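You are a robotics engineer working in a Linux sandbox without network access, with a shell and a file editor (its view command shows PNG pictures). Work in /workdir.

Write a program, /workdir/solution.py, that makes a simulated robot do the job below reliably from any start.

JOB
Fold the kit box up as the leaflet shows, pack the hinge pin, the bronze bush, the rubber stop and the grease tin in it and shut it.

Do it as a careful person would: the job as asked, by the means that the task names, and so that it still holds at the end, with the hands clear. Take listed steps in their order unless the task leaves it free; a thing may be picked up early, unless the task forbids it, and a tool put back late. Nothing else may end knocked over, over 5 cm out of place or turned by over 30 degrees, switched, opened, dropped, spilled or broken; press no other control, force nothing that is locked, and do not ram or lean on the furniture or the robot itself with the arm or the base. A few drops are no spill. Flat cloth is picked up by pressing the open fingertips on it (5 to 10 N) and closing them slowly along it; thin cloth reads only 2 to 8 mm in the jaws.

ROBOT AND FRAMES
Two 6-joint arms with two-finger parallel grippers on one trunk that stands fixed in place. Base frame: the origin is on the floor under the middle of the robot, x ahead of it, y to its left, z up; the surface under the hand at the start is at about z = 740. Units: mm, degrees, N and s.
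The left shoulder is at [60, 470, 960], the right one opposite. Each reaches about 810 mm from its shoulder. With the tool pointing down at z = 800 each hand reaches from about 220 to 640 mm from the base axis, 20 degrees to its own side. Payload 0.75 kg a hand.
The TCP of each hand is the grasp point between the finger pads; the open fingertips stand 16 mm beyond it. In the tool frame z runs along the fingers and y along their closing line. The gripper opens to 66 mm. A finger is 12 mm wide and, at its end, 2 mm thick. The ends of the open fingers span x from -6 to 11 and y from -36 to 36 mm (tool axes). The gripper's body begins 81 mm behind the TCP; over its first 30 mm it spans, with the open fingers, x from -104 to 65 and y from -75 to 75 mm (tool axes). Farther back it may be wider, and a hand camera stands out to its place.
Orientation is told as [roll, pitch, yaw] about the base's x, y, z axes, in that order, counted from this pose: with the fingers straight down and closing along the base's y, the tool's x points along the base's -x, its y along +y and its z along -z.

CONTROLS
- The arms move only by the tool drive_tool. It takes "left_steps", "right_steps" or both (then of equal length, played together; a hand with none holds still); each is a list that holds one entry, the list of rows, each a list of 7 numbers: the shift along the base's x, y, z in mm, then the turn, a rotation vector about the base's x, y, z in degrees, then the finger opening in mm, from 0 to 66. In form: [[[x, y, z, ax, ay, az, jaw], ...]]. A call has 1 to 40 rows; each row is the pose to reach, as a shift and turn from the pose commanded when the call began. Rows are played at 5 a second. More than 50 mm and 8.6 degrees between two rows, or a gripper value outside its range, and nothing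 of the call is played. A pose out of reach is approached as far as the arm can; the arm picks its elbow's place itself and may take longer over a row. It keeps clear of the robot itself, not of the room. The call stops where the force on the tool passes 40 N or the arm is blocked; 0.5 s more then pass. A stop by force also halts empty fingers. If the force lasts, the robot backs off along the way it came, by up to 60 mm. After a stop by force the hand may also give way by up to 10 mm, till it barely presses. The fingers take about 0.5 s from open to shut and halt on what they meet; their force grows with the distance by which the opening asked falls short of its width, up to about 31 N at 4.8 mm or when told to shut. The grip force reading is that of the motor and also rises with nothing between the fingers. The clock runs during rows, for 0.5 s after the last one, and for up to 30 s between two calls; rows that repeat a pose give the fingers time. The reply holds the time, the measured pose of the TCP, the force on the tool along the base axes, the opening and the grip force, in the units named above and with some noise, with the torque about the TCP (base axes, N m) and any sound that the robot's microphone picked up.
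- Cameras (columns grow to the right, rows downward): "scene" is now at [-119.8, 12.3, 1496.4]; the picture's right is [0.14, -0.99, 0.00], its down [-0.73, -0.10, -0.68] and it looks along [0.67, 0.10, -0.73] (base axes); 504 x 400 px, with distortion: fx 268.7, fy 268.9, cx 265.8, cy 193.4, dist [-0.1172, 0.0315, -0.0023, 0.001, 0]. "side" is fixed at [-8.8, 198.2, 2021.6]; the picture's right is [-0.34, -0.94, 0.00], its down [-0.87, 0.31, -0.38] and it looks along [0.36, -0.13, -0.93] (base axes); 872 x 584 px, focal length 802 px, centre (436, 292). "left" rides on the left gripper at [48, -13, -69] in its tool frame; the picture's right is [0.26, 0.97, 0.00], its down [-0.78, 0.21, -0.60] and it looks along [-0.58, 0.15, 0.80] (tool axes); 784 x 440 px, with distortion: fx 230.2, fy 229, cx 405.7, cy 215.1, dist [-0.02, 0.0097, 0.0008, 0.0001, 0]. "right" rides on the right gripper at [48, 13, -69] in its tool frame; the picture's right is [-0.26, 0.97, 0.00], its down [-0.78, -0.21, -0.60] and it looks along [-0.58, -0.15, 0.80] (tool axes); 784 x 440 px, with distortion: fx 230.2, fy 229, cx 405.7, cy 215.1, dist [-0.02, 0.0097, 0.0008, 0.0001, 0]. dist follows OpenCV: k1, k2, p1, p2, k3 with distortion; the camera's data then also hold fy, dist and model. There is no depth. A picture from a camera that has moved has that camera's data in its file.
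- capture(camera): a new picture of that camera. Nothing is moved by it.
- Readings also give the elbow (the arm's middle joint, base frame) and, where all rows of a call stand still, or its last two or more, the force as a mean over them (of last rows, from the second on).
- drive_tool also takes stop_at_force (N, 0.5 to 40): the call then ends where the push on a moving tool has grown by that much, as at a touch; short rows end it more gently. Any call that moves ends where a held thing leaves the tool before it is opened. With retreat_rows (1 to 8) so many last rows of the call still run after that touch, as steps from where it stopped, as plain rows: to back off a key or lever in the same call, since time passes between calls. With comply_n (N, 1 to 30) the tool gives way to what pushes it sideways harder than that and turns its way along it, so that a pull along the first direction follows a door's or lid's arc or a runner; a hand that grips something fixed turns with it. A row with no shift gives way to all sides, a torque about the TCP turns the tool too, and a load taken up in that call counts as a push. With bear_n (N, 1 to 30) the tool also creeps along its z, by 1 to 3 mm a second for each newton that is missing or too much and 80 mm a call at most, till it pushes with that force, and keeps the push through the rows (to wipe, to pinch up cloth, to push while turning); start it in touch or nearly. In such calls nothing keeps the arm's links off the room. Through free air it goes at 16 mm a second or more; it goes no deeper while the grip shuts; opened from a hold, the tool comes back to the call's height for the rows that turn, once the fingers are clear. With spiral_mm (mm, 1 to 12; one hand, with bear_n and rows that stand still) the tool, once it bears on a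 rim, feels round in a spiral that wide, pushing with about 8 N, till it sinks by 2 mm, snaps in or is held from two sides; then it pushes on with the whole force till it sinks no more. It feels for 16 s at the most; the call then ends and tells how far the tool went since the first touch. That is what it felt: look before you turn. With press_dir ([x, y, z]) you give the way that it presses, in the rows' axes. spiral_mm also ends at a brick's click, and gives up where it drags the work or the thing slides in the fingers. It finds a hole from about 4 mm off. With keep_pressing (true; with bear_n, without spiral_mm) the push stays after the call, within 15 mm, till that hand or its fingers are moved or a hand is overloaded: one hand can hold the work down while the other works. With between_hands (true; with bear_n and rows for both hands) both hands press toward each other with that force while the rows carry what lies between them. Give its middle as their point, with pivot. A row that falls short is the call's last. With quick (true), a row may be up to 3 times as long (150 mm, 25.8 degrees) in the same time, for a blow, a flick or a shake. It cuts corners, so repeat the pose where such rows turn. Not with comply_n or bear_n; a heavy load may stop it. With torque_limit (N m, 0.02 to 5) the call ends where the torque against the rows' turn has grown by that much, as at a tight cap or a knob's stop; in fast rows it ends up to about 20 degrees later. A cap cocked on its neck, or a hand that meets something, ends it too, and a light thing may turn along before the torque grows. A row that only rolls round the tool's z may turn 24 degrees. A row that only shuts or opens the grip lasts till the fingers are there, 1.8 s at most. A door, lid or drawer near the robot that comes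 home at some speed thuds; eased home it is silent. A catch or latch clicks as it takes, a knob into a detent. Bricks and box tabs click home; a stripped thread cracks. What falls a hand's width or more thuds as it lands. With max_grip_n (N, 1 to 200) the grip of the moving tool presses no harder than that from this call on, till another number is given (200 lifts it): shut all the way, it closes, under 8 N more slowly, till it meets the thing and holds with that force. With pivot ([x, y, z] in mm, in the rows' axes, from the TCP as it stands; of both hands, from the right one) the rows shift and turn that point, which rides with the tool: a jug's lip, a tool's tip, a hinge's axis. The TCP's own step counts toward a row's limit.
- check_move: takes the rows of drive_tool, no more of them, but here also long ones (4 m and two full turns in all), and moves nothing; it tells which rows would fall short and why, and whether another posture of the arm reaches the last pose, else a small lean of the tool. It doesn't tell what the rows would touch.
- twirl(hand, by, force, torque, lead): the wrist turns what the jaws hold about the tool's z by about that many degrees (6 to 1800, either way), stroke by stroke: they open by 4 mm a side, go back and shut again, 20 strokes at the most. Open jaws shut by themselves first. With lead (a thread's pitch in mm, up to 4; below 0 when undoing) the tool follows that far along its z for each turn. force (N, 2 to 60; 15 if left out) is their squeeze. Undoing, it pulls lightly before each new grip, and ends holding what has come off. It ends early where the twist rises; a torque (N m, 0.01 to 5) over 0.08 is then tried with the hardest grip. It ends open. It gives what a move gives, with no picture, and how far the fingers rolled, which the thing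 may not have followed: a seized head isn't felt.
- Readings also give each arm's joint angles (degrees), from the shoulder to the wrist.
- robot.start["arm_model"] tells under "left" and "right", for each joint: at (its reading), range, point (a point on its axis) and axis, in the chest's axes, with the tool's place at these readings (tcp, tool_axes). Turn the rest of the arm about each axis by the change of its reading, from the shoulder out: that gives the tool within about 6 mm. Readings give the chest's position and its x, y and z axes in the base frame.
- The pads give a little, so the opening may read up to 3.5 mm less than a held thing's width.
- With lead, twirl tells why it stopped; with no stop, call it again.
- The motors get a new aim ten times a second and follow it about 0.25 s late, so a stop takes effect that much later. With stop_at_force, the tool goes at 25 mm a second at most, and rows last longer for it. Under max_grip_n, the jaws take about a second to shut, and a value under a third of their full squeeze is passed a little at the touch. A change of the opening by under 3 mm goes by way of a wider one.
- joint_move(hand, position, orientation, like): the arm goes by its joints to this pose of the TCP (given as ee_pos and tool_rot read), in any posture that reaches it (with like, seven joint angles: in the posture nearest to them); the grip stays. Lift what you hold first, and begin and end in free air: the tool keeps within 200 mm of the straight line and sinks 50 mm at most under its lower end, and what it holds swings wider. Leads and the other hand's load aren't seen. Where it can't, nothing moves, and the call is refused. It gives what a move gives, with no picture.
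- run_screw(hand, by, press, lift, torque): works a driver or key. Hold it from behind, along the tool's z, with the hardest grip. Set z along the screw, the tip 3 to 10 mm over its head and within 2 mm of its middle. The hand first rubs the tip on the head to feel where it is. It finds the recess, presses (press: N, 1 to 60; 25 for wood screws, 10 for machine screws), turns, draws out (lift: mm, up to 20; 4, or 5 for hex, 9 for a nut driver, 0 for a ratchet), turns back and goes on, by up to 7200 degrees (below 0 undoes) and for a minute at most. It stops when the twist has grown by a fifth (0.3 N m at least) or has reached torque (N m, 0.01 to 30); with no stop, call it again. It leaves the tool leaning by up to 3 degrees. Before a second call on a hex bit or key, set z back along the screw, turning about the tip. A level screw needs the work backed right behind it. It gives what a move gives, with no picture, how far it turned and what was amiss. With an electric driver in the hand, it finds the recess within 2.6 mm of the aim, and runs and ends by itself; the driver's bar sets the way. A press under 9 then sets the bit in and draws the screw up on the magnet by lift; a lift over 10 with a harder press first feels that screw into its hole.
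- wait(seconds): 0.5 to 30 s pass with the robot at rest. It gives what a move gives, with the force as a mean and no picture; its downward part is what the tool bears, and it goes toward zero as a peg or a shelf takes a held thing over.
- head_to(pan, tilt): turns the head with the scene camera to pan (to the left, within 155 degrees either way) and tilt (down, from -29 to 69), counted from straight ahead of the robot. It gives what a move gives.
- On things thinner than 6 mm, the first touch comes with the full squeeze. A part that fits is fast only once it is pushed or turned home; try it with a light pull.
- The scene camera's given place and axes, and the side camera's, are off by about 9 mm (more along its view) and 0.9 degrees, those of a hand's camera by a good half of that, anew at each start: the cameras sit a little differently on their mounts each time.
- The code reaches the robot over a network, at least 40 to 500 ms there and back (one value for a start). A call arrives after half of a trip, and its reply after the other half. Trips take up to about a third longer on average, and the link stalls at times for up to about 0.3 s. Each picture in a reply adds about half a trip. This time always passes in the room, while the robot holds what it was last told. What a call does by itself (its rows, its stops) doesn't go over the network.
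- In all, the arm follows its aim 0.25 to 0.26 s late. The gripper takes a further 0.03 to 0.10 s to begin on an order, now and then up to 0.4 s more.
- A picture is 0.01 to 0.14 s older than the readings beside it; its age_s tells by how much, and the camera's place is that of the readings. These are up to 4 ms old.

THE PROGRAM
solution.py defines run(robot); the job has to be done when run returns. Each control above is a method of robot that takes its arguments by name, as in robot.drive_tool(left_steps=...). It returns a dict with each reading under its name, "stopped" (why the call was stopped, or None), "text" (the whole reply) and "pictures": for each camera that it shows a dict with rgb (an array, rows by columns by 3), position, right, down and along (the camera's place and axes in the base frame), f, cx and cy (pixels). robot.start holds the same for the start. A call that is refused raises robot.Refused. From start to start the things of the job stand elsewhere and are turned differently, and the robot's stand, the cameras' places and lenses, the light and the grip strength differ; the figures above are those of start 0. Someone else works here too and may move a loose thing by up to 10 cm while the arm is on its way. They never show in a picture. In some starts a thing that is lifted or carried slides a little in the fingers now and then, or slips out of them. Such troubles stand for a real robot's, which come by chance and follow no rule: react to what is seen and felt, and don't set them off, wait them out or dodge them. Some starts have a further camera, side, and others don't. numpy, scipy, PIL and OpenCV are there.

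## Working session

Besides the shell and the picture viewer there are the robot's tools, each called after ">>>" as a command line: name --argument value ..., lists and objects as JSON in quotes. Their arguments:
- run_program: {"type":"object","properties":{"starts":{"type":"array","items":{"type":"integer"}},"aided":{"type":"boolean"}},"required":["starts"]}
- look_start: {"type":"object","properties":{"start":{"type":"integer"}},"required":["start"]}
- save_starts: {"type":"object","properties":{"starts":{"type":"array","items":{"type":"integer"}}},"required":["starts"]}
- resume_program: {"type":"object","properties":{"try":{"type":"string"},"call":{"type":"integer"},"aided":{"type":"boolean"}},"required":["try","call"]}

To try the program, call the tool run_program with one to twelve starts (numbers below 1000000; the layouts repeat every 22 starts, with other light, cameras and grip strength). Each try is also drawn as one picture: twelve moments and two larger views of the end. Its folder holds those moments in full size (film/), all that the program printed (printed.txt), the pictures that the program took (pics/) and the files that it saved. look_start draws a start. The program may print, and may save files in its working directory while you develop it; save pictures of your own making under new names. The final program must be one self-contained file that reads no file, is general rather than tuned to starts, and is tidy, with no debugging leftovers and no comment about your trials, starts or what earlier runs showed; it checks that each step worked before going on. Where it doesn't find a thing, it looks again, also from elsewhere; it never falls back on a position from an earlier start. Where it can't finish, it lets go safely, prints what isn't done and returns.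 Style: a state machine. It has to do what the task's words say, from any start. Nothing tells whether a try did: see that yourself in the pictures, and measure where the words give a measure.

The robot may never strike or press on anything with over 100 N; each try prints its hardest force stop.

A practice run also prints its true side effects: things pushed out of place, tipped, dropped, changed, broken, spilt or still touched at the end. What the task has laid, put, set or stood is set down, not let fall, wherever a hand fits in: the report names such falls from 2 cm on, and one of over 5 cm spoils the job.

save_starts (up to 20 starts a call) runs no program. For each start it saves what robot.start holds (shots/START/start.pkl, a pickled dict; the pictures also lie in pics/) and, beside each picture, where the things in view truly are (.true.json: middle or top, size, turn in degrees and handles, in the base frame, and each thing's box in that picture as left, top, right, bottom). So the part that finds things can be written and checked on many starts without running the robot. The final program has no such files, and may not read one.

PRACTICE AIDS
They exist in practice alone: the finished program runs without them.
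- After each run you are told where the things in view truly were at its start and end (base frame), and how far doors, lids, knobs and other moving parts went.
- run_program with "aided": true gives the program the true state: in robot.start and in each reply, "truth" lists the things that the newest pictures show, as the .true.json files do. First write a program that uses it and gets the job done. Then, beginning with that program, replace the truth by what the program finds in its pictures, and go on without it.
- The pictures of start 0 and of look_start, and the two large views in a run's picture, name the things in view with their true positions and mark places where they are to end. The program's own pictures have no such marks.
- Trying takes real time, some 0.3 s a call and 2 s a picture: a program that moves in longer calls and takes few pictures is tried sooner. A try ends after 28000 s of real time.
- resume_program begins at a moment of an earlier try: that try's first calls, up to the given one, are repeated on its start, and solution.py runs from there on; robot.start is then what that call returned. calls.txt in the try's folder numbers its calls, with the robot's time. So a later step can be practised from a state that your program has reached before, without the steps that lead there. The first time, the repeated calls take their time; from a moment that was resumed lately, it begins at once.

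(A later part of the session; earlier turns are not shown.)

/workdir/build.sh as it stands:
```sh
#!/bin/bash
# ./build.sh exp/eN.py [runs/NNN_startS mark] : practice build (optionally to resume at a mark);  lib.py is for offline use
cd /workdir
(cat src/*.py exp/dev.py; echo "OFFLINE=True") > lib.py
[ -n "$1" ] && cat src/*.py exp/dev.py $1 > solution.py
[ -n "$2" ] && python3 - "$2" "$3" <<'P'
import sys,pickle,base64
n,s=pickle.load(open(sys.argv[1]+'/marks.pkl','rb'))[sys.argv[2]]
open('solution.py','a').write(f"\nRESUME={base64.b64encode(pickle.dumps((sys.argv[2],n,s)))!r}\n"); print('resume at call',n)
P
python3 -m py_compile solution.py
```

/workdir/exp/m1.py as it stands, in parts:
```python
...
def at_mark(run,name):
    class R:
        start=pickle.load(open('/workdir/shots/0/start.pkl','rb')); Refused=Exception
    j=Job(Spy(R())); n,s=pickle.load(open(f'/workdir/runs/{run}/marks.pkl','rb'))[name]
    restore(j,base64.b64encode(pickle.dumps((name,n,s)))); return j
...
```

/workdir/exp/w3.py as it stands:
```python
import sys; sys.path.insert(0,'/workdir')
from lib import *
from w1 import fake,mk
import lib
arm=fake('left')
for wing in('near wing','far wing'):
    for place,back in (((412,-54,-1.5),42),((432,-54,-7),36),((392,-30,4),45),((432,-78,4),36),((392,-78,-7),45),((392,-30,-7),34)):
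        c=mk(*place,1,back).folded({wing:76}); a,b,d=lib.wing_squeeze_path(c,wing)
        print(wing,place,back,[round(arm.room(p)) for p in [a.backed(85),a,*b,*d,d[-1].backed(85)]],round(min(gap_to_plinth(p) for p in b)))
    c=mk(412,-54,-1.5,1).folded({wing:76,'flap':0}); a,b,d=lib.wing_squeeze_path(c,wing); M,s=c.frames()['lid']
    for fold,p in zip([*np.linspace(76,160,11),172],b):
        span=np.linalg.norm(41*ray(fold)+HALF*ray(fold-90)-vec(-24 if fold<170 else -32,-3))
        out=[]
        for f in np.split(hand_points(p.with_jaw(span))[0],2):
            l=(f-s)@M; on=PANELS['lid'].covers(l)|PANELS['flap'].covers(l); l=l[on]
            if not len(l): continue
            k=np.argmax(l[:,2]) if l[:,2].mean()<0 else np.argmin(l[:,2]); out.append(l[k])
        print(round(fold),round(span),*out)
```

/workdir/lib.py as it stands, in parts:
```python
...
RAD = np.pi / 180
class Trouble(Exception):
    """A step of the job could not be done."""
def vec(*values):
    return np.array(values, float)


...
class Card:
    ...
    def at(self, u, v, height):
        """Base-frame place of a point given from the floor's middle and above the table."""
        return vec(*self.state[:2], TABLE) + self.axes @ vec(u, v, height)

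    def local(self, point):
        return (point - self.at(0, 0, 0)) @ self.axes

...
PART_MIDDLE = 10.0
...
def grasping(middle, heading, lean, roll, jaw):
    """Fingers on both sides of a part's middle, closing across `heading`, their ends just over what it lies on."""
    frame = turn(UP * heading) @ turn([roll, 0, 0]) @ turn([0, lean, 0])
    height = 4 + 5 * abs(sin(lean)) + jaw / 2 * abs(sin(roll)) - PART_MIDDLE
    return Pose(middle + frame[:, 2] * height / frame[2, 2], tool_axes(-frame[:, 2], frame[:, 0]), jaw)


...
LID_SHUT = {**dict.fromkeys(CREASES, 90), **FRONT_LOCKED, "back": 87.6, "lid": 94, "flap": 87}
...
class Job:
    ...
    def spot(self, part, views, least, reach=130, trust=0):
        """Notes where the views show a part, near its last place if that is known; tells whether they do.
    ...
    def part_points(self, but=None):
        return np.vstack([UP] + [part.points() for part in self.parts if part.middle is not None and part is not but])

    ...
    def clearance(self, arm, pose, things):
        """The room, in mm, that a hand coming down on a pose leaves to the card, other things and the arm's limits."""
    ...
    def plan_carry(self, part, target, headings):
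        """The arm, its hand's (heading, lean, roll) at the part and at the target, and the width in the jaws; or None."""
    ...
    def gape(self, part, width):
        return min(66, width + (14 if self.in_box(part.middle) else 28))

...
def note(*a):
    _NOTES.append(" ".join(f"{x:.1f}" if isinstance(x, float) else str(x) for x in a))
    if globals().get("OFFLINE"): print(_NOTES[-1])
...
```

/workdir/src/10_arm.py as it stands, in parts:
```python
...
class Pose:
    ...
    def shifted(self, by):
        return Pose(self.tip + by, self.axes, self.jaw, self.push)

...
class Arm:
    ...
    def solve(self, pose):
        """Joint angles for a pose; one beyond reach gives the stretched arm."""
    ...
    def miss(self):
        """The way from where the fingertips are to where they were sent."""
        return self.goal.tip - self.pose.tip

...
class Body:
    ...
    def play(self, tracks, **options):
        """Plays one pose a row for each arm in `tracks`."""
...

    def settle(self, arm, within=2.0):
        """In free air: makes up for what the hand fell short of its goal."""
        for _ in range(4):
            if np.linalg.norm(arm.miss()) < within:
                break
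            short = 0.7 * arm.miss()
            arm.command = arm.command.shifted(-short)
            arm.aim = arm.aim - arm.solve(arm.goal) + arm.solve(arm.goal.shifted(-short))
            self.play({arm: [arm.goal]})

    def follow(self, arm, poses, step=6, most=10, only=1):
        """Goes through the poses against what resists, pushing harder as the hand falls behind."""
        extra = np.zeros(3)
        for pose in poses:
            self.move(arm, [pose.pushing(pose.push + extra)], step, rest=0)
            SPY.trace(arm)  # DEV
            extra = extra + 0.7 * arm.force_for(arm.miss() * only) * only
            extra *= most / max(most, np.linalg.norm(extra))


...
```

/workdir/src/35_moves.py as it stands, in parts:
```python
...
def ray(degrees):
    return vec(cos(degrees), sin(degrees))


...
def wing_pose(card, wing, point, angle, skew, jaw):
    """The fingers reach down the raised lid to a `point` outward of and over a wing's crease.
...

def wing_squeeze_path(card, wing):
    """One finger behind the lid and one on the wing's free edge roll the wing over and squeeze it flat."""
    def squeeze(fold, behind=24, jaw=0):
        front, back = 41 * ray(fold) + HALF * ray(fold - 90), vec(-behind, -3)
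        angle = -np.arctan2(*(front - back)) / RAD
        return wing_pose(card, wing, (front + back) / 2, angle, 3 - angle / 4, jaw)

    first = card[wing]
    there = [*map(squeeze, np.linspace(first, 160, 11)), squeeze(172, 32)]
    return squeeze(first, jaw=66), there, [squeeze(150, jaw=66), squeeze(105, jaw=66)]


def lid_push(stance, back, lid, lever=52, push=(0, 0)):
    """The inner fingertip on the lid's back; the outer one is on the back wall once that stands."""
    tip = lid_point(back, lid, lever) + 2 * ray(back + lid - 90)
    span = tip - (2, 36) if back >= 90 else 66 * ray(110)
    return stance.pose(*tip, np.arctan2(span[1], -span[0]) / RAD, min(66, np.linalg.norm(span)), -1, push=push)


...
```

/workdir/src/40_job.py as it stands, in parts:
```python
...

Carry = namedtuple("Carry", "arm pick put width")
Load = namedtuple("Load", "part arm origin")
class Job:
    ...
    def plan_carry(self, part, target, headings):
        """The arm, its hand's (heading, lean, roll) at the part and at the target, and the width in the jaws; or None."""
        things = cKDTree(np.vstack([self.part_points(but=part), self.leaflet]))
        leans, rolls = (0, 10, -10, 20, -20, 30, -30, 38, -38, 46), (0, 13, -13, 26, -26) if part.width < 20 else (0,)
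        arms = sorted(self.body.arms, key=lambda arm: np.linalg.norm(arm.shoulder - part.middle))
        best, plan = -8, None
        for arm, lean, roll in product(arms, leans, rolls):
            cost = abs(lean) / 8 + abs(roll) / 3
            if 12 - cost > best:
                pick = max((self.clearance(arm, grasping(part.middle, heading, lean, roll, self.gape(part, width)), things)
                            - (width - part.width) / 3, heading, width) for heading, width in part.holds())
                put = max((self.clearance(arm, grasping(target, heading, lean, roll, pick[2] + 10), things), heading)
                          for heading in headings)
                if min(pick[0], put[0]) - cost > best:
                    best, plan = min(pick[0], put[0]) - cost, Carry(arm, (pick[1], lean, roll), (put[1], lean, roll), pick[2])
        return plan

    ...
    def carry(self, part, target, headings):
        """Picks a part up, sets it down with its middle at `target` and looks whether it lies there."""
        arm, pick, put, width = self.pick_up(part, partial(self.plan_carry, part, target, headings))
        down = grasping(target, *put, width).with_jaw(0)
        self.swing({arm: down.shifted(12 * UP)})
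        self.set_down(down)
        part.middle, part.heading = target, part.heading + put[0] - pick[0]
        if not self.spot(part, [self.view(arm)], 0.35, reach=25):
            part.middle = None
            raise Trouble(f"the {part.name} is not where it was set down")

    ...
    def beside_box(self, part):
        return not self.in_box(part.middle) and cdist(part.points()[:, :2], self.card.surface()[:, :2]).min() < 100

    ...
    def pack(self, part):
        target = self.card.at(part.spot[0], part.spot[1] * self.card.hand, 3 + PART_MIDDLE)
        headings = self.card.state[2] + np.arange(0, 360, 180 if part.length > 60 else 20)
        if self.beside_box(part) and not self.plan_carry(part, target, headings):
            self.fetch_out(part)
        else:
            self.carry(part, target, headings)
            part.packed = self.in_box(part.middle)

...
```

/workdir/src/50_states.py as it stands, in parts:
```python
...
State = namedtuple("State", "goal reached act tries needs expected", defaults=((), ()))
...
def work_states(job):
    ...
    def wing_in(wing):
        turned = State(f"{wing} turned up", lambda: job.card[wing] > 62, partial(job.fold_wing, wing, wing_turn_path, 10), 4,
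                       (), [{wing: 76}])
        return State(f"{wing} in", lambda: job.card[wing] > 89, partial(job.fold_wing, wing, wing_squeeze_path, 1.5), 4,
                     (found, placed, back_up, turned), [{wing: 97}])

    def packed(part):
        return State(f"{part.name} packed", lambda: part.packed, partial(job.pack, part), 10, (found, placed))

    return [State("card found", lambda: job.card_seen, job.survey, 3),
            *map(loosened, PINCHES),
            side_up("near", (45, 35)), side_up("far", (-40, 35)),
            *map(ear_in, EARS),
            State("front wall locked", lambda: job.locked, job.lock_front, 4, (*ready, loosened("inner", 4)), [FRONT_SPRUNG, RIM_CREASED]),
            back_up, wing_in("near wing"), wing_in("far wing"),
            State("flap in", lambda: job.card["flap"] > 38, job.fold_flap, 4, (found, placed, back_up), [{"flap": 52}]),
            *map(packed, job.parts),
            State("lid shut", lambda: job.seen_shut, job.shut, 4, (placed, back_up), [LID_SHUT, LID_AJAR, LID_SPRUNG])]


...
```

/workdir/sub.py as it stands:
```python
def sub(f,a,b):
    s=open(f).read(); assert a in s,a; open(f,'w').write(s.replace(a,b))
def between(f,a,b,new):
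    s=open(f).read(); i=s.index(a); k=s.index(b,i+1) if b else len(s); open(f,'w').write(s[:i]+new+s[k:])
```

```bash
cd /workdir && python3 - <<'E'
from sub import *
between('src/35_moves.py','def wing_squeeze_path','def lid_push','''def wing_roll_path(card, wing):
    """One finger behind the lid and one on the wing's free edge roll the wing far over."""
    def pinch(fold, jaw=0):
        front, back = 41 * ray(fold) + 3 * ray(fold - 90), vec(-25, -5)
        angle = -np.arctan2(*(front - back)) / RAD
        return wing_pose(card, wing, (front + back) / 2, angle, -angle / 3, jaw)

    first, last = card[wing], 160
    return pinch(first, 66), [*map(pinch, np.linspace(first, last, 12))], [pinch(last, 66)]


''')
sub('src/50_states.py','wing_squeeze_path, 1.5','wing_roll_path, 20')
sub('src/50_states.py','''    def packed(part):''','''    def flap_in(least):
        return State("flap in", lambda: job.card["flap"] > least, job.fold_flap, 4, (found, placed, back_up), [{"flap": 52}])

    def packed(part):''')
sub('src/50_states.py','''            back_up, wing_in("near wing"), wing_in("far wing"),
            State("flap in", lambda: job.card["flap"] > 38, job.fold_flap, 4, (found, placed, back_up), [{"flap": 52}]),
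''','''            back_up, wing_in("near wing"), wing_in("far wing"), flap_in(38),
''')
sub('src/50_states.py','(placed, back_up), [LID_SHUT','(placed, back_up, flap_in(28)), [LID_SHUT')
between('src/10_arm.py','    def settle','    def follow','''    def settle(self, arm):
        """In free air: makes up for what the hand fell short of its goal."""
        last = np.inf
        SPY.settled = []  # DEV
        for _ in range(4):
            off, short = np.linalg.norm(arm.miss()), 0.7 * arm.miss()
            SPY.settled.append(round(off, 1))  # DEV
            if off < 2:
                break
            if off > max(8, 0.8 * last):
                note("SETTLE", np.array(SPY.settled))  # DEV
                raise Trouble(f"the {arm.name} hand is blocked")
            last, arm.command = off, arm.command.shifted(-short)
            arm.aim = arm.aim - arm.solve(arm.goal) + arm.solve(arm.goal.shifted(-short))
            self.play({arm: [arm.goal]})
        if max(SPY.settled) > 5: note("SETTLE", SPY.n, np.array(SPY.settled))  # DEV

''')
E
./build.sh; cd exp; sed -i 's/wing_squeeze_path/wing_roll_path/g; s/\[\*np.linspace(76,160,11),172\]/np.linspace(76,160,12)/; s/41\*ray(fold)+HALF\*ray(fold-90)-vec(-24 if fold<170 else -32,-3)/41*ray(fold)+3*ray(fold-90)-vec(-25,-5)/' w3.py; python3 w3.py
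```

```text
near wing (412, -54, -1.5) 42 [37, 32, 32, 30, 29, 28, 29, 30, 31, 34, 37, 40, 43, 45, 45, 48] 76
near wing (432, -54, -7) 36 [47, 45, 45, 44, 42, 42, 42, 42, 44, 43, 41, 39, 37, 35, 35, 40] 121
near wing (392, -30, 4) 45 [27, 24, 24, 22, 20, 20, 20, 21, 23, 26, 29, 32, 36, 40, 40, 50] 34
near wing (432, -78, 4) 36 [32, 37, 37, 34, 32, 30, 30, 30, 31, 32, 35, 38, 41, 41, 41, 51] 68
near wing (392, -78, -7) 45 [37, 30, 30, 29, 28, 28, 29, 31, 33, 35, 38, 42, 45, 43, 43, 44] 78
near wing (392, -30, -7) 34 [38, 42, 42, 44, 45, 45, 44, 45, 45, 47, 45, 44, 41, 39, 39, 44] 82
76 58 [-53.7 274.1  -1.6]
84 56 [-48.5 307.2  -1.5]
91 53 [-46.3 306.8  -1.6] [-84.8 235.9  43.6]
99 51 [-44.1 306.3  -2.1] [-83.7 235.   40.9]
107 48 [-41.8 305.7  -3.1] [-86.9 246.   38. ]
114 45 [-57.1 235.4  -3.8] [-78.  234.6  37.4]
122 42 [-57.  235.2  -4.3] [-73.1 234.8  35.7]
129 39 [-56.9 235.1  -4.8] [-68.5 234.9  33.4]
137 35 [-67.2 235.1  -4.6] [-53.9 234.9  29.7]
145 32 [-67.1 235.4  -3.9] [-20.8 304.8  23.8]
152 28 [-66.8 235.6  -3.2] [-13.5 306.8  12.6]
160 25 [-66.4 235.9  -2.5] [ -7.7 308.3  -1.3]
far wing (412, -54, -1.5) 42 [29, 25, 25, 26, 28, 29, 31, 32, 34, 35, 37, 38, 37, 36, 36, 43] 216
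far wing (432, -54, -7) 36 [13, 11, 11, 13, 15, 17, 19, 21, 23, 24, 26, 28, 29, 29, 29, 37] 264
far wing (392, -30, 4) 45 [38, 36, 36, 37, 38, 39, 40, 41, 41, 38, 35, 32, 30, 29, 29, 36] 170
far wing (432, -78, 4) 36 [30, 24, 24, 26, 27, 29, 30, 32, 33, 34, 36, 36, 35, 35, 35, 41] 209
far wing (392, -78, -7) 45 [22, 21, 21, 22, 23, 25, 27, 28, 30, 31, 33, 35, 36, 37, 37, 41] 221
far wing (392, -30, -7) 34 [21, 19, 19, 21, 22, 24, 26, 28, 29, 31, 32, 33, 34, 34, 34, 42] 225
76 58 [ 58.2 236.2  -1.7]
84 56 [ 57.9 236.1  -2. ]
91 53 [ 57.6 235.9  -2.4] [ 84.7 235.9  43.7]
99 51 [ 57.3 235.8  -2.8] [ 87.2 250.7  40.7]
107 48 [ 57.1 235.6  -3.3] [ 86.6 242.   37.8]
114 45 [ 57.  235.4  -3.7] [ 86.5 254.   36.9]
122 42 [ 56.9 235.2  -4.3] [ 73.  234.8  35.7]
129 39 [ 56.8 235.1  -4.8] [ 68.4 234.9  33.4]
137 35 [ 67.1 235.1  -4.6] [ 53.8 234.9  29.7]
145 32 [ 67.  235.4  -3.9] [ 50.2 234.6  25. ]
152 28 [ 75.2 272.8  -3.1] [ 22.7 308.   16.1]
160 25 [ 73.6 277.6  -2. ] [ 18.  306.3   4.6]
```

```bash
cd /workdir/exp && cat > m3.py <<'E'
from m1 import *
import time
for run,ms in (('061_start28',('hipipa0','brbupa0','brbupa1','brbupa2','brbupa3','brbupa5','rustpa0','grtipa0','grtipa1')),('061_start30',('hipipa0','brbupa0','brbupa1','rustpa0','grtipa0')),('061_start37',('hipipa0','brbupa0','rustpa0','grtipa0'))):
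    for m in ms:
        j=at_mark(run,m); p=next(p for p in j.parts if lib.short(p.name)==m[:4]); t=time.time()
        target = j.card.at(p.spot[0], p.spot[1] * j.card.hand, 3 + PART_MIDDLE); headings = j.card.state[2] + np.arange(0, 360, 180 if p.length > 60 else 20)
        c=j.plan_carry(p,target,headings); things=cKDTree(np.vstack([j.part_points(but=p), j.leaflet]))
        print(run,m,j.card.local(p.middle),c and (c.arm.name,np.round(c.pick),np.round(c.put),round(j.clearance(c.arm,grasping(p.middle,*c.pick,j.gape(p,c.width)),things),1),round(j.clearance(c.arm,grasping(target,*c.put,c.width+10),things),1)),f"{time.time()-t:.1f}s")
E
python3 m3.py
```

```text
061_start28 hipipa0 [-33.6 409.6  10. ] ('right', array([261.,   0.,   0.]), array([-0.,  0.,  0.]), np.float64(12.6), np.float64(4.9)) 0.3s
061_start28 brbupa0 [145.2 358.4  10. ] ('right', array([240,  20,   0]), array([259.,  20.,   0.]), np.float64(12.7), np.float64(1.3)) 0.8s
061_start28 brbupa1 [127.7 303.5  10. ] ('right', array([260,  20,   0]), array([259.,  20.,   0.]), np.float64(12.7), np.float64(1.3)) 0.8s
061_start28 brbupa2 [121.4 207.4  10. ] ('right', array([300,  30,   0]), array([199.,  30.,   0.]), np.float64(-3.1), np.float64(-0.6)) 0.7s
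061_start28 brbupa3 [104.  243.2  10. ] ('right', array([300,  30,   0]), array([242.,  30.,   0.]), np.float64(4.9), np.float64(-0.7)) 0.7s
061_start28 brbupa5 [104.8 227.4  10. ] ('right', array([300, -20,   0]), array([ 81., -20.,   0.]), np.float64(-3.5), np.float64(-0.4)) 0.7s
061_start28 rustpa0 [ 166.2 -302.3   10. ] ('left', array([71.,  0.,  0.]), array([262.,   0.,   0.]), np.float64(12.5), np.float64(12.6)) 0.1s
061_start28 grtipa0 [ -19.2 -292.9   10. ] ('left', array([260,  20,   0]), array([242.,  20.,   0.]), np.float64(12.9), np.float64(6.1)) 1.0s
061_start28 grtipa1 [39.3 -7.3 10. ] ('left', array([140,  10,   0]), array([241.,  10.,   0.]), np.float64(6.8), np.float64(3.3)) 0.9s
061_start30 hipipa0 [  33.1 -292.    10. ] ('right', array([202.,   0.,  13.]), array([179.,   0.,  13.]), np.float64(12.9), np.float64(12.3)) 0.1s
061_start30 brbupa0 [ 132.8 -258.    10. ] ('right', array([340, -10,   0]), array([319., -10.,   0.]), np.float64(12.7), np.float64(3.7)) 0.9s
061_start30 brbupa1 [ 119.1 -207.2   10. ] ('right', array([ 60, -10,   0]), array([319., -10.,   0.]), np.float64(12.7), np.float64(3.7)) 0.9s
061_start30 rustpa0 [-56.8 358.3  10. ] ('left', array([107.,   0.,   0.]), array([318.,   0.,   0.]), np.float64(12.6), np.float64(12.2)) 0.1s
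061_start30 grtipa0 [135.3 389.3  10. ] ('left', array([120,  20,   0]), array([98., 20.,  0.]), np.float64(12.7), np.float64(4.8)) 0.8s
061_start37 hipipa0 [  89.  -411.4   10. ] ('right', array([185.,   0.,  13.]), array([183.,   0.,  13.]), np.float64(12.8), np.float64(12.4)) 0.1s
061_start37 brbupa0 [ 163.6 -262.9   10. ] ('right', array([340, -10,   0]), array([323., -10.,   0.]), np.float64(12.5), np.float64(3.7)) 0.8s
061_start37 rustpa0 [ 14.4 406.1  10. ] ('left', array([161.,   0.,   0.]), array([323.,   0.,   0.]), np.float64(12.7), np.float64(11.3)) 0.1s
061_start37 grtipa0 [254.6 263.6  10. ] ('left', array([160,  20,   0]), array([103.,  20.,   0.]), np.float64(12.3), np.float64(5.6)) 0.6s
```

```bash
cd /workdir && python3 - <<'E'
from sub import *
f='src/40_job.py'
sub(f,'"arm pick put width")','"arm pick put width cramped")')
sub(f,'''        """The arm, its hand's (heading, lean, roll) at the part and at the target, and the width in the jaws; or None."""''',
'''        """The best way to carry a part, or None. `pick` and `put` are the hand's (heading, lean, roll) at its two ends."""''')
sub(f,'''                    best, plan = min(pick[0], put[0]) - cost, Carry(arm, (pick[1], lean, roll), (put[1], lean, roll), pick[2])
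''','''                    best = min(pick[0], put[0]) - cost
                    plan = Carry(arm, (pick[1], lean, roll), (put[1], lean, roll), width=pick[2], cramped=pick[0] < 0)
''')
sub(f,'arm, pick, put, width = self.pick_up','arm, pick, put, width, _ = self.pick_up')
sub(f,'''        if self.beside_box(part) and not self.plan_carry(part, target, headings):
''','''        plan = self.plan_carry(part, target, headings)
        if self.beside_box(part) and (not plan or plan.cramped):
''')
E
cat exp/full.py; ./build.sh exp/full.py
```

```text
UNTIL = None; MOST = 2
```

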